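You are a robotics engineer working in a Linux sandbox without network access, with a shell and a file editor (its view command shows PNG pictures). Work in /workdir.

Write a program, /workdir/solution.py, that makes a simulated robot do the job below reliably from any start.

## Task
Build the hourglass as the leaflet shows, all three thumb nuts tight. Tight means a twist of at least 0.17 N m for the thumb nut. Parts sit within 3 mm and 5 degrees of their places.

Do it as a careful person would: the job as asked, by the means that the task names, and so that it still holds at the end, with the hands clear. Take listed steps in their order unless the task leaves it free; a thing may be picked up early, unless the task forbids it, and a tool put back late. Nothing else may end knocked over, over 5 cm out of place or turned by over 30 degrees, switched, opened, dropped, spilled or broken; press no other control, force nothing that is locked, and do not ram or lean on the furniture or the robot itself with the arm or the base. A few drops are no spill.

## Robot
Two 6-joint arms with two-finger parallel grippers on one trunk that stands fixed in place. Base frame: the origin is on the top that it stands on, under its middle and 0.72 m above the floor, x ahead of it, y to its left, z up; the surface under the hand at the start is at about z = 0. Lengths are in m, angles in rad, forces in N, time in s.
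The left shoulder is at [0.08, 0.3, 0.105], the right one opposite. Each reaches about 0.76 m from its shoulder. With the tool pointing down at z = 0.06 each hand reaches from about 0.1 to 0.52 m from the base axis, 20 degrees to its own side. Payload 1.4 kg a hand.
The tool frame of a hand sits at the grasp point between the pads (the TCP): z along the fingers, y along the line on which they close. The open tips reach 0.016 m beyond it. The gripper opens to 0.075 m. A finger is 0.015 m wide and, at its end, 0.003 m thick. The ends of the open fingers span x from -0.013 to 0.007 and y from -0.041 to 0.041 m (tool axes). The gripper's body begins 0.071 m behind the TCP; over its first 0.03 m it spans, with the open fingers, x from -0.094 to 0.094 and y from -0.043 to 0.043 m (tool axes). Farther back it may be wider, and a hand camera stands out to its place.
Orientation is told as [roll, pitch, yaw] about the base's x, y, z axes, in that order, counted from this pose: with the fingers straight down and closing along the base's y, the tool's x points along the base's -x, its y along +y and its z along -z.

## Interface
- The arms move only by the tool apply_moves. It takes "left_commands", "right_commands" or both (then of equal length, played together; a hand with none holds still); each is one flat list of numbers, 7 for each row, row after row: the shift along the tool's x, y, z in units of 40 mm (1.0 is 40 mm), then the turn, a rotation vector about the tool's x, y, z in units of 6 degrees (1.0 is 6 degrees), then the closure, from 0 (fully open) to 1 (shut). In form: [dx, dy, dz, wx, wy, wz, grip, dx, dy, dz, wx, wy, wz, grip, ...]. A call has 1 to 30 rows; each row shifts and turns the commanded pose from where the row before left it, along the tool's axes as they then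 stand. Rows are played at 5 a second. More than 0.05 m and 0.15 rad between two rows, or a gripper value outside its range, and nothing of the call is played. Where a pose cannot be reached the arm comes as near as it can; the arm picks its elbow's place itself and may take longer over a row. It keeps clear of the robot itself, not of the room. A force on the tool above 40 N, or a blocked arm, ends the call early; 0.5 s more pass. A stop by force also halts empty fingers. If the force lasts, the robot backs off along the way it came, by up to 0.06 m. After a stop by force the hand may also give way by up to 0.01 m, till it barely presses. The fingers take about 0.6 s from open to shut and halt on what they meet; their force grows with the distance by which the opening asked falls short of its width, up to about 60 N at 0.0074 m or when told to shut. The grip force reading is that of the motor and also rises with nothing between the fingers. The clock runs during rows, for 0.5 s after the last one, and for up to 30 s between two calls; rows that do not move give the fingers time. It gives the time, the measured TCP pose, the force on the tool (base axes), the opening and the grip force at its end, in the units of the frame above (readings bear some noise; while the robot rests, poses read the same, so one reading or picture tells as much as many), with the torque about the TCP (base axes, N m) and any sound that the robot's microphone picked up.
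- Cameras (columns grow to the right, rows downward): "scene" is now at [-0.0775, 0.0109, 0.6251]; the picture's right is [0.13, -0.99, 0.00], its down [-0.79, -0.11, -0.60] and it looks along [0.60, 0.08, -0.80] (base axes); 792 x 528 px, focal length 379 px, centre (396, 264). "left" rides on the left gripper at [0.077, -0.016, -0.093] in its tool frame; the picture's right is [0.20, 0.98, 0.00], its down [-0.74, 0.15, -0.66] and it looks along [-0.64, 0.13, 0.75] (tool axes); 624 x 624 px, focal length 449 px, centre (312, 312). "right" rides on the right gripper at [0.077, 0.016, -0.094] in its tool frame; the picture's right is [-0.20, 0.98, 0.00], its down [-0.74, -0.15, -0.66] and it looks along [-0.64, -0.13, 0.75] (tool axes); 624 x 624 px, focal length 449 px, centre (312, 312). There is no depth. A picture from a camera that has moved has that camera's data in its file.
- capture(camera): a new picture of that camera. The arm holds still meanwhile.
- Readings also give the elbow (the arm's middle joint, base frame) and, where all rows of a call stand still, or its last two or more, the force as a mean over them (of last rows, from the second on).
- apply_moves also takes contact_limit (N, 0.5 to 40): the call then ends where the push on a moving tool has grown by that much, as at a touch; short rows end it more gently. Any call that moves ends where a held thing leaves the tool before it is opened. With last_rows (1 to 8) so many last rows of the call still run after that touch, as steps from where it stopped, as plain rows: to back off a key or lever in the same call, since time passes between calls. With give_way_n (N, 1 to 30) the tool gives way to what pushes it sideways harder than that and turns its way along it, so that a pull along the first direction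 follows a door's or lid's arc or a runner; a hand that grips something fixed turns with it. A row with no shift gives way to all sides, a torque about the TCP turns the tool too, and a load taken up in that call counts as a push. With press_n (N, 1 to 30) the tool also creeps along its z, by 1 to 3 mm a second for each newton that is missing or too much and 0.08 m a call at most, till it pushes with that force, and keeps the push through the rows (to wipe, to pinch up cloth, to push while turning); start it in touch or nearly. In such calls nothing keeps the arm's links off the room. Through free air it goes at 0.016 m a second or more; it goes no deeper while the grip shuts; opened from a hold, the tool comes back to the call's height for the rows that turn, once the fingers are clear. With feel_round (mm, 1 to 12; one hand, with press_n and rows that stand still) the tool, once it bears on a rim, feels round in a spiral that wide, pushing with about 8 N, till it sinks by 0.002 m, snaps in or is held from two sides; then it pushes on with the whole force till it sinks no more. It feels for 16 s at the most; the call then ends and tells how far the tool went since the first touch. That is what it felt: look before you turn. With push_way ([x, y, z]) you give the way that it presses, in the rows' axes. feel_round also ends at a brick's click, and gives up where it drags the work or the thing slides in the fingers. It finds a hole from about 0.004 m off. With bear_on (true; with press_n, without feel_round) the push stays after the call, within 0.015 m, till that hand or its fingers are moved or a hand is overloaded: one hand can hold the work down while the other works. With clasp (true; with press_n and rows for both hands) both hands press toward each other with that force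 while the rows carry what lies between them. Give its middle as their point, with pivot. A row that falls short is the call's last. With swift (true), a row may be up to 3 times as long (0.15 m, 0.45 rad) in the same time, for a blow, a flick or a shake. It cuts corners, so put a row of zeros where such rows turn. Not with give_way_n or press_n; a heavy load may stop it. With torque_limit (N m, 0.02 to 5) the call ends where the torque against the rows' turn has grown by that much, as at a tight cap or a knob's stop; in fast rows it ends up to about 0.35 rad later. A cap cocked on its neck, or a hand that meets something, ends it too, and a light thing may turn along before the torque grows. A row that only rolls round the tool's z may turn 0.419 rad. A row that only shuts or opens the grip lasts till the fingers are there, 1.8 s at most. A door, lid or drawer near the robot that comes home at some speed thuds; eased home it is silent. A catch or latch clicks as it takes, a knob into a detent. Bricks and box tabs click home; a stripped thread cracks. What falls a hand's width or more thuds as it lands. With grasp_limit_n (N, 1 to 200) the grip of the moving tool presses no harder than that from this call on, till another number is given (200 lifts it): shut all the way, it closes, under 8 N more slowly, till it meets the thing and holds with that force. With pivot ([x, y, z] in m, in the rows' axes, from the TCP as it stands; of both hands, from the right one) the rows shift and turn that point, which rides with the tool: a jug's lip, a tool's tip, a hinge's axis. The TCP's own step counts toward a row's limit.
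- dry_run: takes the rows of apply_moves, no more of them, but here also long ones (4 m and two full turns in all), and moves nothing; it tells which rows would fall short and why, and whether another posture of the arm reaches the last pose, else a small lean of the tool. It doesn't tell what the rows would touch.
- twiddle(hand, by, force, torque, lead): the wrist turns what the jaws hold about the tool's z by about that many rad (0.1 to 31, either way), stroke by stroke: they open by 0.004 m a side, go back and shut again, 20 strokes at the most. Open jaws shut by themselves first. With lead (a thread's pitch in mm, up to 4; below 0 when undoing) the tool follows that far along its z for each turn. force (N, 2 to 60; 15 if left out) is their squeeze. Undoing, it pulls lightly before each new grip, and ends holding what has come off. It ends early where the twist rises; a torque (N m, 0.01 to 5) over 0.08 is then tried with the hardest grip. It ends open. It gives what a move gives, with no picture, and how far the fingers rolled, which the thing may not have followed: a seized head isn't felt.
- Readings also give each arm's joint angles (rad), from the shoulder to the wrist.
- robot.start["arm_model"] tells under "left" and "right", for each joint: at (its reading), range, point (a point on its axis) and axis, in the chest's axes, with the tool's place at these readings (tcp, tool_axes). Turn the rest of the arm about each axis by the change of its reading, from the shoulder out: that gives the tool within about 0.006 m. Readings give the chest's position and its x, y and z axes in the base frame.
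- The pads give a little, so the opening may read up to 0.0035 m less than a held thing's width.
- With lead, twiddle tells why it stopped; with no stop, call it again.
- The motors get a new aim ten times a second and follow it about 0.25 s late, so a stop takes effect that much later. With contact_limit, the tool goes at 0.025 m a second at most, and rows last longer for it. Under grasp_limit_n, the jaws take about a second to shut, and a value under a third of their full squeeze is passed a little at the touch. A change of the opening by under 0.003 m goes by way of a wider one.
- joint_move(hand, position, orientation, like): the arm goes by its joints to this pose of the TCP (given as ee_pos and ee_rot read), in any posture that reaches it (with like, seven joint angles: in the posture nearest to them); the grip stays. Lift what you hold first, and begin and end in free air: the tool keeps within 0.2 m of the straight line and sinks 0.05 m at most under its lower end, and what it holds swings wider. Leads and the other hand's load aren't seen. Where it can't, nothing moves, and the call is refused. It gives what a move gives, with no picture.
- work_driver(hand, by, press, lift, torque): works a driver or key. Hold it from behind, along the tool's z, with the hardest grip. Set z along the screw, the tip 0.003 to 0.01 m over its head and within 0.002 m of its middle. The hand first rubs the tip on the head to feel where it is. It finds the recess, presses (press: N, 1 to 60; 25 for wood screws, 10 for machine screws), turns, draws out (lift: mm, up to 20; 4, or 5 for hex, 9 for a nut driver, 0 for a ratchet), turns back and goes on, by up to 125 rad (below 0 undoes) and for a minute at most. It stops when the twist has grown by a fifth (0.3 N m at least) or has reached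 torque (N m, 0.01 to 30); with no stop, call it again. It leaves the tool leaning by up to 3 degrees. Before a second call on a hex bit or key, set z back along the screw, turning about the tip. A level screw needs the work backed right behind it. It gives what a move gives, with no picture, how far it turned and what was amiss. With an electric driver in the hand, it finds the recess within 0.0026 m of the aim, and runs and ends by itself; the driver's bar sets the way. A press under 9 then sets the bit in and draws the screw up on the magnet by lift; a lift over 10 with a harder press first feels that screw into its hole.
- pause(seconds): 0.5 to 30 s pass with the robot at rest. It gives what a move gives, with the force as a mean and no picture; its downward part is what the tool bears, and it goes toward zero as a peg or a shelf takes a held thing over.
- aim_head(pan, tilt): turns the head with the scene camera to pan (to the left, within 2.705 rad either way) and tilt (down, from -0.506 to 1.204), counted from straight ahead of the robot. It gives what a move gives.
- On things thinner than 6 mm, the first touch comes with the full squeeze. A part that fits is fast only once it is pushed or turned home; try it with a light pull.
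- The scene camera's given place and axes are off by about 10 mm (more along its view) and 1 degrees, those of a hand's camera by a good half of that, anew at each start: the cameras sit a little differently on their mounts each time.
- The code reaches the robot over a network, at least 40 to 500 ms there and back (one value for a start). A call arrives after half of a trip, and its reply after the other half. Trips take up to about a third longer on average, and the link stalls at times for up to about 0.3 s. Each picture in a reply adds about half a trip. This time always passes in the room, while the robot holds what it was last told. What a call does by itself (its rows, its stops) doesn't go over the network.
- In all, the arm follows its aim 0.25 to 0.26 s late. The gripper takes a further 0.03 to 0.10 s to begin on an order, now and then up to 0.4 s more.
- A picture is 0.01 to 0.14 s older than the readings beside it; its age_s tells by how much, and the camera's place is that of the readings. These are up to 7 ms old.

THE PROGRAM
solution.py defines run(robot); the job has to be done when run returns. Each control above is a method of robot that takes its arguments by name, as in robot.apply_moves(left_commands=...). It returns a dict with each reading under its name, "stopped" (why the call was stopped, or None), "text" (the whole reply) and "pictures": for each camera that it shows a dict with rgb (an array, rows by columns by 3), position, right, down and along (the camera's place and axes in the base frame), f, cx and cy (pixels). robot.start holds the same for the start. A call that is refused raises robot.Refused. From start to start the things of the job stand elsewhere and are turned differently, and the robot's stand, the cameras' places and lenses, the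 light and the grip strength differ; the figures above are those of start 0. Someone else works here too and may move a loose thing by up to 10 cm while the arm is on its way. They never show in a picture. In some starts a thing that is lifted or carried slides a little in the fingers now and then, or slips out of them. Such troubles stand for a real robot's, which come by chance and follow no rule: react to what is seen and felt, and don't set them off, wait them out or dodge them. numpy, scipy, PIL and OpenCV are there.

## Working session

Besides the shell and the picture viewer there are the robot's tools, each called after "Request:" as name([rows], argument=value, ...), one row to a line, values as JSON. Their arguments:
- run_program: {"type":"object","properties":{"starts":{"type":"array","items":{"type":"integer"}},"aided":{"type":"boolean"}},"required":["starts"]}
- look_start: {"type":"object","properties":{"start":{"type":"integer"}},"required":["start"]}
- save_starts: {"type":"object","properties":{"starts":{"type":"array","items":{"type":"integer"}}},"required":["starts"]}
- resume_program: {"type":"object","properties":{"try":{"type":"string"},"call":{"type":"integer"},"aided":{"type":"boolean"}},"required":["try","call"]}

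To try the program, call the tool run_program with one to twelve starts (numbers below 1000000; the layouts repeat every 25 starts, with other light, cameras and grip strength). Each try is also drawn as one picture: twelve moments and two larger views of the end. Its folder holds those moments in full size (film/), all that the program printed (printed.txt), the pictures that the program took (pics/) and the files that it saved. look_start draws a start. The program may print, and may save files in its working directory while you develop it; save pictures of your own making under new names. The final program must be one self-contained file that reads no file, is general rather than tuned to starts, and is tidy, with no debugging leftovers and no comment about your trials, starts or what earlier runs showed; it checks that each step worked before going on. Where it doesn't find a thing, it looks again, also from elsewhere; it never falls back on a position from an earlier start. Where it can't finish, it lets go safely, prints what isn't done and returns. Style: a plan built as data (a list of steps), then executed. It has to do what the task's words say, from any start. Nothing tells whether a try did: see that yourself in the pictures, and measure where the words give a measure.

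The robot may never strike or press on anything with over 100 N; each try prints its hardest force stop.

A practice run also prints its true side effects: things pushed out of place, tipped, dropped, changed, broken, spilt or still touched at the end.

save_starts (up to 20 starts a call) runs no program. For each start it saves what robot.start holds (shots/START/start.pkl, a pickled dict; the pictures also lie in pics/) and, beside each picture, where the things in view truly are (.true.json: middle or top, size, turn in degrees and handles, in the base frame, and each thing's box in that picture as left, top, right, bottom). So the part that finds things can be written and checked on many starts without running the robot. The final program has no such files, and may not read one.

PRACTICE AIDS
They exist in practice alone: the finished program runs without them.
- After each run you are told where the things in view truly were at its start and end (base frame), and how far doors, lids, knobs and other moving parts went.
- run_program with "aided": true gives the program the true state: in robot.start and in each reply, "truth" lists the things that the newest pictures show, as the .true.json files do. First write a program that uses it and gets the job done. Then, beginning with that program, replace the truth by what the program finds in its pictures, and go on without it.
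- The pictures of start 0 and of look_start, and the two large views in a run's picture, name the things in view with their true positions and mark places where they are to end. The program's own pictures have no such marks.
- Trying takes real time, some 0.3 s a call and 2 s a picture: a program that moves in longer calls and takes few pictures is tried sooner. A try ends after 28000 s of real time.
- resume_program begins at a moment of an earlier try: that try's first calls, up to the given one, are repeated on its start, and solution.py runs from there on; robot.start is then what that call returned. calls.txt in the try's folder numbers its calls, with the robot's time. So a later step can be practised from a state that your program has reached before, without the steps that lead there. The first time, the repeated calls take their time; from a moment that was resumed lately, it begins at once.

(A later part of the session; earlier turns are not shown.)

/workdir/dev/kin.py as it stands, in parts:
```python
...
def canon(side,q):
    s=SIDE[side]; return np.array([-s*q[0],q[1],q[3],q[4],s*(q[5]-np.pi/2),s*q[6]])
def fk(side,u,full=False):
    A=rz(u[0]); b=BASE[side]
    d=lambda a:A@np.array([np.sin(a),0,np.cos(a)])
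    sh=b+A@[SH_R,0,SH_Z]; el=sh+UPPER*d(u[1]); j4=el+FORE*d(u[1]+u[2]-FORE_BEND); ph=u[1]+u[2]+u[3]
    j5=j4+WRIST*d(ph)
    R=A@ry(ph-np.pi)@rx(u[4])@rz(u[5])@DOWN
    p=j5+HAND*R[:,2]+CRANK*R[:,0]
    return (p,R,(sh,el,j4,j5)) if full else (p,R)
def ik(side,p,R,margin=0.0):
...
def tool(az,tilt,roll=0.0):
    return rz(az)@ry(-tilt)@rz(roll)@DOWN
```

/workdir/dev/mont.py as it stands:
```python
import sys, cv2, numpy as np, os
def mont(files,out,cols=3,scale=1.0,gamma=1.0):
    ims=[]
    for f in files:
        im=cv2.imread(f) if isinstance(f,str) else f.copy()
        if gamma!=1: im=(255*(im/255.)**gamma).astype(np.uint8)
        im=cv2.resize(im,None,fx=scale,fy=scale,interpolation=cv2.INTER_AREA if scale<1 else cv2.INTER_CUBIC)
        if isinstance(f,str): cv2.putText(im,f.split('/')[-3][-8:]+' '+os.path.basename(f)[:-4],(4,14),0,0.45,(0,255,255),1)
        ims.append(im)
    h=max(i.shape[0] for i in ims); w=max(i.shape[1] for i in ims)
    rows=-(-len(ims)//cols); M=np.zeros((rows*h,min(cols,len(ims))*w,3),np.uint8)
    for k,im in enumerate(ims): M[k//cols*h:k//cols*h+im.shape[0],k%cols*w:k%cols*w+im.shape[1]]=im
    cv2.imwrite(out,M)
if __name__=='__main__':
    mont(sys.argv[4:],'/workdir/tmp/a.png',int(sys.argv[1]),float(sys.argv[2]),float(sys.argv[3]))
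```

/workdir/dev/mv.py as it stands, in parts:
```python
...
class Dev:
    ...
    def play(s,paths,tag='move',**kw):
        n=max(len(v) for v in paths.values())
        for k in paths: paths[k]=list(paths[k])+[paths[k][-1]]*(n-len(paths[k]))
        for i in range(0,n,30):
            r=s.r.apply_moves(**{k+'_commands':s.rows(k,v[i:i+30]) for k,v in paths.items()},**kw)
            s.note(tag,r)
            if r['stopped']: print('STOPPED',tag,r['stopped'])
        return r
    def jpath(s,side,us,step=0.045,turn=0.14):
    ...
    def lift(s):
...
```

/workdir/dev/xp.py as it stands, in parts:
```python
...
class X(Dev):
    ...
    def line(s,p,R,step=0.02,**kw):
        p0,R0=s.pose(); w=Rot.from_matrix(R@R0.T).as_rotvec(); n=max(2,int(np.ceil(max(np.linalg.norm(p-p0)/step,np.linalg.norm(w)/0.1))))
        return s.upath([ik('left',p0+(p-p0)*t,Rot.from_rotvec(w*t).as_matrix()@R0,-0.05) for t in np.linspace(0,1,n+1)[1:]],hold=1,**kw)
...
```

View /workdir/tmp/a.png

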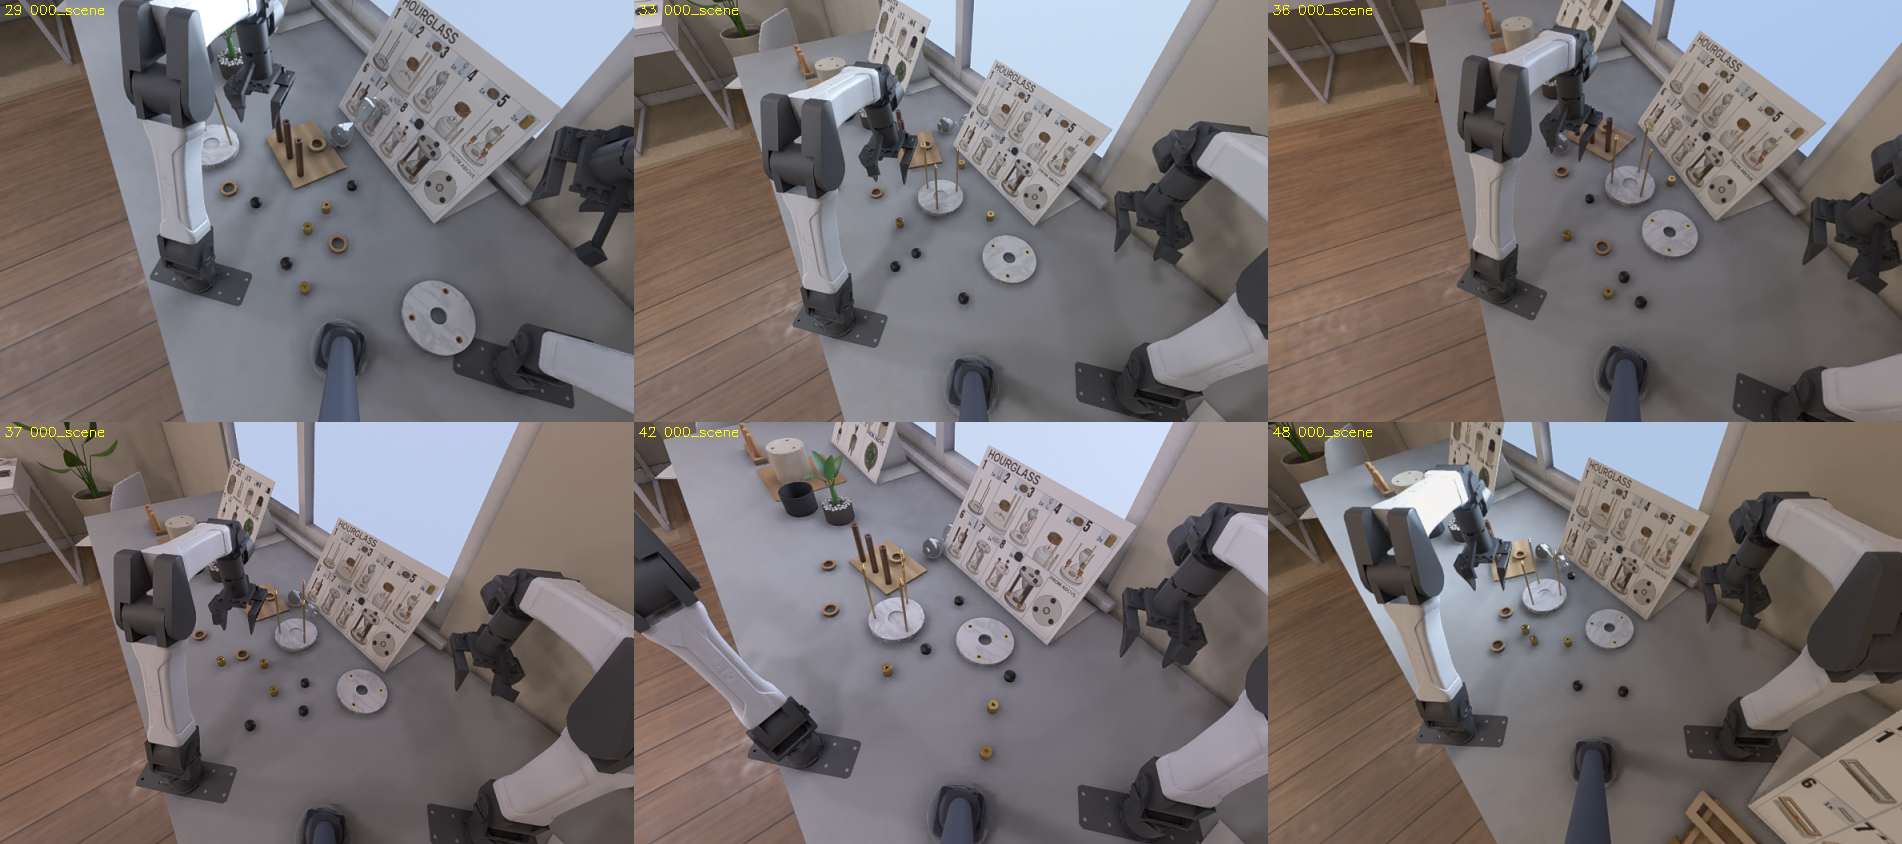

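```bash
cd /workdir; python3 - <<'E'
import pickle, numpy as np, cv2
im=np.full((720,1200,3),255,np.uint8)
for j in range(6):
    ox,oy=(j%3)*400,(j//3)*360
    cv2.line(im,(ox,oy+180),(ox+400,oy+180),(200,200,200),1)
    for g in(-.02,-.01,.01,.02): cv2.line(im,(ox,int(oy+180-g*6000)),(ox+400,int(oy+180-g*6000)),(235,235,235),1)
    for run,col in(('005_start1',(0,0,255)),('005_start9',(255,0,0))):
        D=pickle.load(open(f'runs/{run}/st.pkl','rb'))
        P=np.array([[ox+10+i*7,oy+180-6000*(d[0][j]-d[1][j])] for i,d in enumerate(D)],np.int32)
        cv2.polylines(im,[P],False,col,1)
        for p in P: cv2.circle(im,tuple(int(x) for x in p),2,col,-1)
    cv2.putText(im,'J%d cmd-meas (grid .01)'%(j+1),(ox+5,oy+15),0,.5,(0,0,0))
cv2.imwrite('tmp/a.png',im)
E
```

```text
(no output)
```

View /workdir/tmp/a.png

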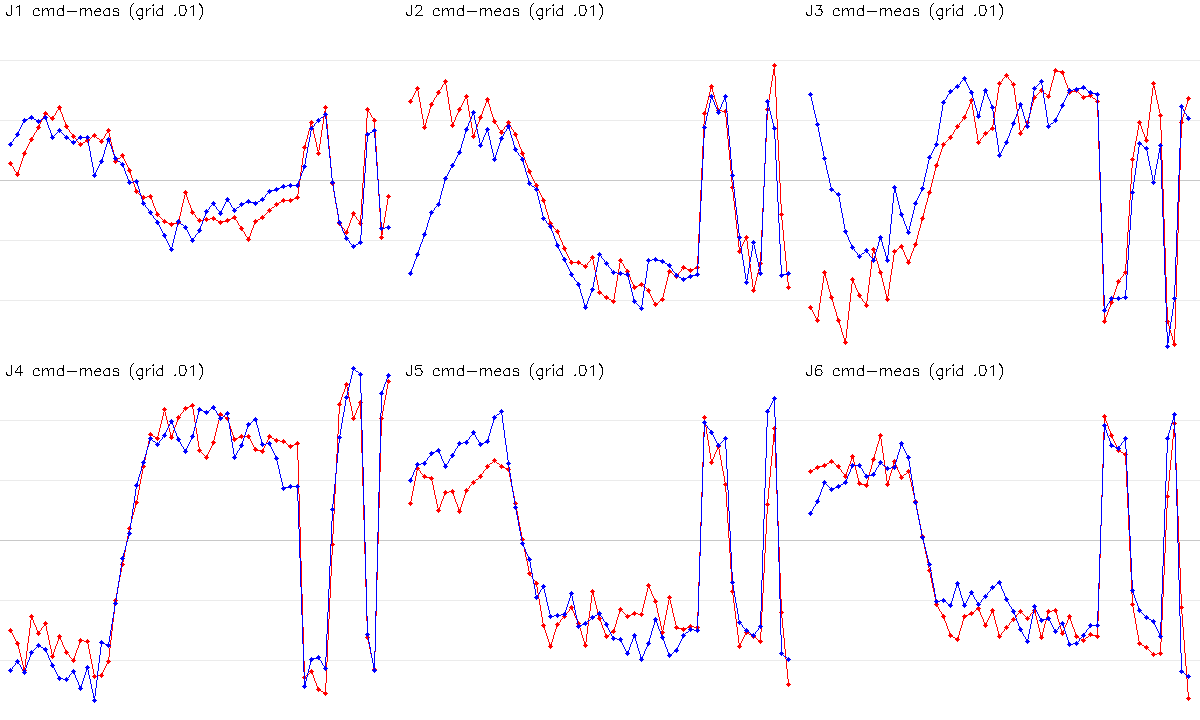

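```bash
cd /workdir; cat > solution.py <<'E'
import sys; sys.path.insert(0,'/workdir/dev')
from mv import *
np.set_printoptions(precision=1,suppress=True,linewidth=200)
FR=np.array([.006,.013,.014,.017,.013,.012])
def run(robot):
    d=Dev(robot); d.lift(); rng=np.random.default_rng(1)
    u0=ik('left',np.array([0.36,0.25,0.25]),tool(-0.17,0.52))
    d.play({'left':d.jpath('left',[u0])}); res={}
    for rep in range(8):
      for name,amps in dict(a=[2,-1.7,1.45,-1.2,1,-.8,0],b=[3,-2.6,2.2,-1.9,1.6,-1.3,1.1,-.9,0],c=[3,-2.2,1.6,-1.1,0],e=[4,-3.3,2.7,-2.2,1.7,-1.2,0],f=[2,2,-1.6,-1.6,1.3,1.3,-1.1,-1.1,.8,.8,0]).items():
        u=u0+rng.uniform(-1,1,6)*0.012
        r=d.play({'left':[fk('left',u+a*FR*np.array([1,1,-1,1,1,1])) for a in amps]}); um=canon('left',r['left_joint angles'])
        res.setdefault(name,[]).append(np.r_[um-u,fk('left',um)[0]-fk('left',u)[0]]*1000)
    for k,v in res.items(): print(k,np.mean(v,0),np.std(v,0))
E
```

```text
(no output)
```

Request:
run_program(starts=[1,9,26])

```text
start 1: the program crashed; ended at 8 s after 4 calls; force stops 0; side effects: none; picture: runs/008_start1/film.png
truly, at the start (base frame, m): marble foot middle [0.412, 0.139, 0.092], turned 120.0 degrees; glass bulb middle [0.538, 0.43, 0.076], turned 76.0 degrees; cork ring middle [0.443, 0.397, 0.006], turned 58.0 degrees; cork ring middle [0.214, 0.429, 0.006], turned 154.0 degrees; marble top middle [0.195, -0.092, 0.006], turned -69.0 degrees; brass collar middle [0.216, 0.261, 0.013], turned 86.0 degrees; walnut column middle [0.574, 0.337, 0.067], turned -138.0 degrees; brass collar middle [0.335, 0.322, 0.013], turned 37.0 degrees; walnut column middle [0.529, 0.297, 0.067], turned -138.0 degrees; brass collar middle [0.36, -0.044, 0.013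], turned -47.0 degrees; walnut column middle [0.485, 0.257, 0.067], turned -138.0 degrees; thumb nut middle [0.293, 0.364, 0.009], turned -102.0 degrees; thumb nut middle [0.278, 0.17, 0.009], turned 81.0 degrees; thumb nut middle [0.085, 0.151, 0.009], turned 111.0 degrees; leaflet middle [0.54, -0.042, 0.133], turned -135.0 degrees
truly, at the end (base frame, m): marble foot middle [0.412, 0.139, 0.092], turned 120.0 degrees; glass bulb middle [0.538, 0.43, 0.076], turned 76.0 degrees; cork ring middle [0.443, 0.397, 0.006], turned 58.0 degrees; cork ring middle [0.214, 0.429, 0.006], turned 154.0 degrees; marble top middle [0.195, -0.092, 0.006], turned -69.0 degrees; brass collar middle [0.216, 0.261, 0.013], turned 86.0 degrees; walnut column middle [0.574, 0.337, 0.067], turned -138.0 degrees; brass collar middle [0.335, 0.322, 0.013], turned 37.0 degrees; walnut column middle [0.529, 0.297, 0.067], turned -138.0 degrees; brass collar middle [0.36, -0.044, 0.013], turned -47.0 degrees; walnut column middle [0.485, 0.257, 0.067], turned -138.0 degrees; thumb nut middle [0.293, 0.364, 0.009], turned -102.0 degrees; thumb nut middle [0.278, 0.17, 0.009], turned 81.0 degrees; thumb nut middle [0.085, 0.151, 0.009], turned 111.0 degrees; parts board middle [0.556, 0.267, 0.012], turned -138.0 degrees; leaflet middle [0.54, -0.042, 0.133], turned -135.0 degrees
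Traceback (most recent call last):
  File "solution.py", line 12, in run
    r=d.play({'left':[fk('left',u+a*FR*np.array([1,1,-1,1,1,1])) for a in amps]}); um=canon('left',r['left_joint angles'])
  File "/workdir/dev/mv.py", line 27, in play
    r=s.r.apply_moves(**{k+'_commands':s.rows(k,v[i:i+30]) for k,v in paths.items()},**kw)
Refused: row 2 steps farther than a row can; nothing moved

start 9: the program crashed; ended at 7 s after 4 calls; force stops 0; side effects: none; picture: runs/008_start9/film.png
truly, at the start (base frame, m): marble foot middle [0.422, 0.226, 0.092], turned 144.0 degrees; glass bulb middle [0.634, 0.259, 0.084], turned 55.0 degrees; cork ring middle [0.459, 0.47, 0.006], turned 51.0 degrees; cork ring middle [0.496, 0.056, 0.006], turned -128.0 degrees; marble top middle [0.356, -0.023, 0.006], turned -147.0 degrees; brass collar middle [0.295, 0.326, 0.013], turned -59.0 degrees; walnut column middle [0.635, 0.425, 0.067], turned -124.0 degrees; brass collar middle [0.227, -0.06, 0.013], turned -100.0 degrees; walnut column middle [0.602, 0.375, 0.067], turned -124.0 degrees; brass collar middle [0.47, 0.104, 0.013], turned 23.0 degrees; walnut column middle [0.568, 0.325, 0.067], turned -124.0 degrees; thumb nut middle [0.201, 0.024, 0.009], turned 150.0 degrees; thumb nut middle [0.436, 0.371, 0.009], turned 16.0 degrees; thumb nut middle [0.208, 0.287, 0.009], turned -162.0 degrees; leaflet middle [0.639, -0.026, 0.133], turned -135.0 degrees
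truly, at the end (base frame, m): marble foot middle [0.422, 0.226, 0.092], turned 144.0 degrees; glass bulb middle [0.634, 0.259, 0.084], turned 55.0 degrees; cork ring middle [0.459, 0.47, 0.006], turned 51.0 degrees; cork ring middle [0.496, 0.056, 0.006], turned -128.0 degrees; marble top middle [0.356, -0.023, 0.006], turned -147.0 degrees; brass collar middle [0.295, 0.326, 0.013], turned -59.0 degrees; walnut column middle [0.635, 0.425, 0.067], turned -124.0 degrees; brass collar middle [0.227, -0.06, 0.013], turned -100.0 degrees; walnut column middle [0.602, 0.375, 0.067], turned -124.0 degrees; brass collar middle [0.47, 0.104, 0.013], turned 23.0 degrees; walnut column middle [0.568, 0.325, 0.067], turned -124.0 degrees; thumb nut middle [0.201, 0.024, 0.009], turned 150.0 degrees; thumb nut middle [0.436, 0.371, 0.009], turned 16.0 degrees; thumb nut middle [0.208, 0.287, 0.009], turned -162.0 degrees; parts board middle [0.635, 0.352, 0.012], turned -124.0 degrees; leaflet middle [0.639, -0.026, 0.133], turned -135.0 degrees
Traceback (most recent call last):
  File "solution.py", line 12, in run
    r=d.play({'left':[fk('left',u+a*FR*np.array([1,1,-1,1,1,1])) for a in amps]}); um=canon('left',r['left_joint angles'])
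  File "/workdir/dev/mv.py", line 27, in play
    r=s.r.apply_moves(**{k+'_commands':s.rows(k,v[i:i+30]) for k,v in paths.items()},**kw)
Refused: row 2 steps farther than a row can; nothing moved

start 26: the program crashed; ended at 7 s after 4 calls; force stops 0; side effects: none; picture: runs/008_start26/film.png
truly, at the start (base frame, m): marble foot middle [0.412, 0.139, 0.092], turned 120.0 degrees; glass bulb middle [0.538, 0.43, 0.076], turned 76.0 degrees; cork ring middle [0.443, 0.397, 0.006], turned 58.0 degrees; cork ring middle [0.214, 0.429, 0.006], turned 154.0 degrees; marble top middle [0.195, -0.092, 0.006], turned -69.0 degrees; brass collar middle [0.216, 0.261, 0.013], turned 86.0 degrees; walnut column middle [0.574, 0.337, 0.067], turned -138.0 degrees; brass collar middle [0.335, 0.322, 0.013], turned 37.0 degrees; walnut column middle [0.529, 0.297, 0.067], turned -138.0 degrees; brass collar middle [0.36, -0.044, 0.013], turned -47.0 degrees; walnut column middle [0.485, 0.257, 0.067], turned -138.0 degrees; thumb nut middle [0.293, 0.364, 0.009], turned -102.0 degrees; thumb nut middle [0.278, 0.17, 0.009], turned 81.0 degrees; thumb nut middle [0.085, 0.151, 0.009], turned 111.0 degrees; leaflet middle [0.54, -0.042, 0.133], turned -135.0 degrees
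truly, at the end (base frame, m): marble foot middle [0.412, 0.139, 0.092], turned 120.0 degrees; glass bulb middle [0.538, 0.43, 0.076], turned 76.0 degrees; cork ring middle [0.443, 0.397, 0.006], turned 58.0 degrees; cork ring middle [0.214, 0.429, 0.006], turned 154.0 degrees; marble top middle [0.195, -0.092, 0.006], turned -69.0 degrees; brass collar middle [0.216, 0.261, 0.013], turned 86.0 degrees; walnut column middle [0.574, 0.337, 0.067], turned -138.0 degrees; brass collar middle [0.335, 0.322, 0.013], turned 37.0 degrees; walnut column middle [0.529, 0.297, 0.067], turned -138.0 degrees; brass collar middle [0.36, -0.044, 0.013], turned -47.0 degrees; walnut column middle [0.485, 0.257, 0.067], turned -138.0 degrees; thumb nut middle [0.293, 0.364, 0.009], turned -102.0 degrees; thumb nut middle [0.278, 0.17, 0.009], turned 81.0 degrees; thumb nut middle [0.085, 0.151, 0.009], turned 111.0 degrees; parts board middle [0.556, 0.267, 0.012], turned -138.0 degrees; leaflet middle [0.54, -0.042, 0.133], turned -135.0 degrees
Traceback (most recent call last):
  File "solution.py", line 12, in run
    r=d.play({'left':[fk('left',u+a*FR*np.array([1,1,-1,1,1,1])) for a in amps]}); um=canon('left',r['left_joint angles'])
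  File "/workdir/dev/mv.py", line 27, in play
    r=s.r.apply_moves(**{k+'_commands':s.rows(k,v[i:i+30]) for k,v in paths.items()},**kw)
Refused: row 2 steps farther than a row can; nothing moved
```

```bash
cd /workdir; sed -i 's/for a in amps\]})/for a in amps]},swift=True)/; s/range(8)/range(12)/' solution.py
```

```text
(no output)
```

Request:
run_program(starts=[9])

```text
start 9: the program ran to its end; ended at 134 s after 62 calls; force stops 0; side effects: none; picture: runs/009_start9/film.png
truly, at the start (base frame, m): marble foot middle [0.422, 0.226, 0.092], turned 144.0 degrees; glass bulb middle [0.634, 0.259, 0.084], turned 55.0 degrees; cork ring middle [0.459, 0.47, 0.006], turned 51.0 degrees; cork ring middle [0.496, 0.056, 0.006], turned -128.0 degrees; marble top middle [0.356, -0.023, 0.006], turned -147.0 degrees; brass collar middle [0.295, 0.326, 0.013], turned -59.0 degrees; walnut column middle [0.635, 0.425, 0.067], turned -124.0 degrees; brass collar middle [0.227, -0.06, 0.013], turned -100.0 degrees; walnut column middle [0.602, 0.375, 0.067], turned -124.0 degrees; brass collar middle [0.47, 0.104, 0.013], turned 23.0 degrees; walnut column middle [0.568, 0.325, 0.067], turned -124.0 degrees; thumb nut middle [0.201, 0.024, 0.009], turned 150.0 degrees; thumb nut middle [0.436, 0.371, 0.009], turned 16.0 degrees; thumb nut middle [0.208, 0.287, 0.009], turned -162.0 degrees; leaflet middle [0.639, -0.026, 0.133], turned -135.0 degrees
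truly, at the end (base frame, m): marble foot middle [0.422, 0.226, 0.092], turned 144.0 degrees; glass bulb middle [0.634, 0.259, 0.084], turned 55.0 degrees; cork ring middle [0.459, 0.47, 0.006], turned 51.0 degrees; cork ring middle [0.496, 0.056, 0.006], turned -128.0 degrees; marble top middle [0.356, -0.023, 0.006], turned -147.0 degrees; brass collar middle [0.295, 0.326, 0.013], turned -59.0 degrees; walnut column middle [0.635, 0.425, 0.067], turned -124.0 degrees; brass collar middle [0.227, -0.06, 0.013], turned -100.0 degrees; walnut column middle [0.602, 0.375, 0.067], turned -124.0 degrees; brass collar middle [0.47, 0.104, 0.013], turned 23.0 degrees; walnut column middle [0.568, 0.325, 0.067], turned -124.0 degrees; thumb nut middle [0.201, 0.024, 0.009], turned 150.0 degrees; thumb nut middle [0.436, 0.371, 0.009], turned 16.0 degrees; thumb nut middle [0.208, 0.287, 0.009], turned -162.0 degrees; parts board middle [0.635, 0.352, 0.012], turned -124.0 degrees; leaflet middle [0.639, -0.026, 0.133], turned -135.0 degrees
a [-0.   4.  -4.   5.7  3.1 -0.8 -0.1  0.6 -0.4] [3.2 5.3 4.1 4.3 4.1 5.  1.2 1.2 2.2]
b [-0.7  7.5 -5.6  7.8  2.4  0.8 -0.   0.1 -1. ] [3.2 4.1 3.1 3.2 2.5 2.1 0.8 1.1 1.3]
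c [ 0.1  4.1 -4.2 10.   2.5  2.1 -1.1  0.5 -0.7] [2.8 3.9 4.7 4.5 2.7 3.9 1.2 1.  1.1]
e [ 0.3  7.1 -5.   8.6  4.   2.7 -0.2  0.7 -1.2] [2.3 4.  6.3 2.9 2.3 2.6 0.8 0.8 1.5]
f [-0.8  3.3 -3.   5.   1.6  0.3 -0.3  0.1 -0.4] [2.2 3.4 4.4 2.6 2.1 3.7 0.8 0.6 0.9]
```

```bash
cd /workdir
python3 - <<'E'
import pickle, json, numpy as np, cv2, glob
np.set_printoptions(precision=2,suppress=True,linewidth=200)
S={}; W=[]
for d in sorted(glob.glob('shots/*')):
    s=pickle.load(open(d+'/start.pkl','rb'))
    for c in('scene','left','right'):
        im=s['pictures'][c]['rgb'].astype(np.float32); g=np.log(im+8)
        ch=np.dstack([g[...,0]-g[...,2],g[...,1]-(g[...,0]+g[...,2])/2,g.mean(2)])
        loc=[]
        for t in json.load(open(f'{d}/pics/000_{c}.true.json'))['things']:
            if 'box' not in t: continue
            l,u,r,b=t['box']
            if t['name'] in('thumb nut','brass collar','cork ring','marble top') and l>15 and u>15:
                loc.append(np.median(ch[u-12:b+12,l-12:r+12][[0,-1]].reshape(-1,3),0))
        if not loc: continue
        T=np.median(loc,0); W.append(np.r_[T,np.median(ch.reshape(-1,3),0)-T,c=='scene'])
        for t in json.load(open(f'{d}/pics/000_{c}.true.json'))['things']:
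            if 'box' not in t: continue
            l,u,r,b=t['box']; w,h=r-l,b-u
            if min(w,h)<7: continue
            if t['name']=='cork ring':
                a=np.linspace(0,6.28,16); P=ch[((u+b)/2+.41*h*np.sin(a)).astype(int),((l+r)/2+.41*w*np.cos(a)).astype(int)]
            elif t['name']=='walnut column':
                k=max(1,min(w,h)//8); P=ch[(u+b)//2-k:(u+b)//2+k+1,(l+r)//2-k:(l+r)//2+k+1].reshape(-1,3)
            else: P=ch[u+h//4:b-h//4,l+w//4:r-w//4].reshape(-1,3)
            S.setdefault((t['name'],c=='scene'),[]).append(np.median(P,0)-T)
W=np.array(W)
for sc in(0,1): print('table',sc,np.percentile(W[W[:,6]==sc,:6],[2,50,98],axis=0).T.tolist().__repr__()[:0],'\n',np.percentile(W[W[:,6]==sc,:6],[2,50,98],axis=0))
for k in sorted(S): print(k,len(S[k]),*np.percentile(S[k],[10,50,90],axis=0).T)
E
python3 - <<'E'
import json
for k in (7,22):
  T={}
  for c in('scene','left','right'):
    for t in json.load(open(f'/workdir/shots/{k}/pics/000_{c}.true.json'))['things']: T[t['name'],tuple(t['centre'])]=t
  print(k,[(n[:9],c[:2]) for n,c in T])
E
python3 dev/mont.py 2 1 0.8 runs/004_start7/pics/00{5,9}_scene.png shots/22/pics/000_scene.png runs/004_start8/pics/005_scene.png
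```

```text
table 0  
 [[-0.22 -0.05  4.44 -0.   -0.01 -0.77]
 [-0.11 -0.03  4.79  0.02  0.    0.01]
 [ 0.05 -0.01  5.3   0.08  0.01  0.38]]
table 1  
 [[-0.21 -0.06  4.5   0.04 -0.01 -0.45]
 [-0.09 -0.03  4.75  0.1   0.   -0.14]
 [ 0.   -0.01  5.07  0.21  0.01 -0.  ]]
('brass collar', False) 17 [0.81 0.93 1.02] [0.19 0.22 0.24] [-0.86 -0.67 -0.42]
('brass collar', True) 105 [0.78 0.87 0.95] [0.19 0.2  0.23] [-0.85 -0.66 -0.36]
('cork ring', False) 28 [0.48 0.62 0.64] [0.01 0.04 0.04] [-0.7  -0.21 -0.09]
('cork ring', True) 65 [0.45 0.5  0.56] [0.01 0.02 0.03] [-0.49 -0.2  -0.03]
('faux plant', False) 3 [0.04 0.06 0.09] [-0.03 -0.02 -0.  ] [-1.08 -0.83 -0.57]
('faux plant', True) 7 [0.05 0.11 0.17] [-0.02 -0.01  0.02] [-1.29 -0.93 -0.38]
('glass bulb', False) 21 [-0.03  0.06  0.13] [-0.01  0.    0.01] [-1.07 -0.23  0.11]
('glass bulb', True) 34 [-0.07 -0.03  0.03] [-0.    0.01  0.02] [-0.6  -0.14  0.03]
('leaflet', False) 17 [-0.12  0.13  0.17] [-0.    0.01  0.02] [-0.89 -0.03  0.23]
('leaflet', True) 32 [0.11 0.15 0.23] [0.   0.01 0.02] [-0.04  0.21  0.34]
('marble foot', False) 20 [-0.02  0.    0.08] [-0.01 -0.    0.  ] [-0.45  0.28  0.53]
('marble foot', True) 35 [-0.04 -0.01  0.04] [-0.01 -0.    0.01] [-0.04  0.11  0.3 ]
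('marble top', False) 1 [0.04 0.04 0.04] [-0. -0. -0.] [0.3 0.3 0.3]
('marble top', True) 35 [-0.    0.02  0.07] [-0.01 -0.01 -0.  ] [0.04 0.25 0.36]
('parts board', False) 20 [0.26 0.38 0.44] [0.01 0.01 0.03] [-0.9  -0.05  0.15]
('parts board', True) 27 [0.35 0.42 0.48] [0.02 0.03 0.04] [-0.48 -0.19 -0.04]
('thumb nut', False) 10 [0.09 0.16 0.19] [-0.01 -0.    0.  ] [-1.94 -1.7  -1.16]
('thumb nut', True) 105 [0.08 0.11 0.18] [-0.02 -0.01 -0.  ] [-1.58 -1.37 -1.27]
('walnut column', False) 57 [0.56 0.65 0.74] [-0.06 -0.04 -0.02] [-1.3  -1.14 -0.82]
('walnut column', True) 84 [0.02 0.61 0.7 ] [-0.06 -0.04 -0.01] [-1.28 -1.05 -0.77]
7 [('marble fo', (0.299, -0.064)), ('glass bul', (0.381, 0.39)), ('cork ring', (0.291, 0.056)), ('cork ring', (0.144, 0.009)), ('marble to', (0.354, -0.367)), ('brass col', (0.324, -0.177)), ('walnut co', (0.298, 0.281)), ('brass col', (0.413, -0.097)), ('walnut co', (0.266, 0.23)), ('brass col', (0.022, -0.184)), ('walnut co', (0.233, 0.18)), ('thumb nut', (0.151, -0.137)), ('thumb nut', (0.198, -0.066)), ('thumb nut', (0.125, -0.082)), ('parts boa', (0.299, 0.209)), ('faux plan', (0.275, 0.421))]
22 [('marble fo', (0.172, -0.48)), ('glass bul', (0.35, -0.199)), ('cork ring', (0.434, -0.213)), ('cork ring', (0.439, -0.324)), ('marble to', (0.43, -0.525)), ('brass col', (0.429, -0.637)), ('walnut co', (0.236, -0.068)), ('brass col', (0.359, -0.281)), ('walnut co', (0.244, -0.127)), ('brass col', (0.446, -0.403)), ('walnut co', (0.253, -0.186)), ('thumb nut', (0.248, -0.331)), ('thumb nut', (0.327, -0.572)), ('thumb nut', (0.321, -0.493)), ('faux plan', (0.325, 0.171)), ('leaflet', (0.614, 0.5))]
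```

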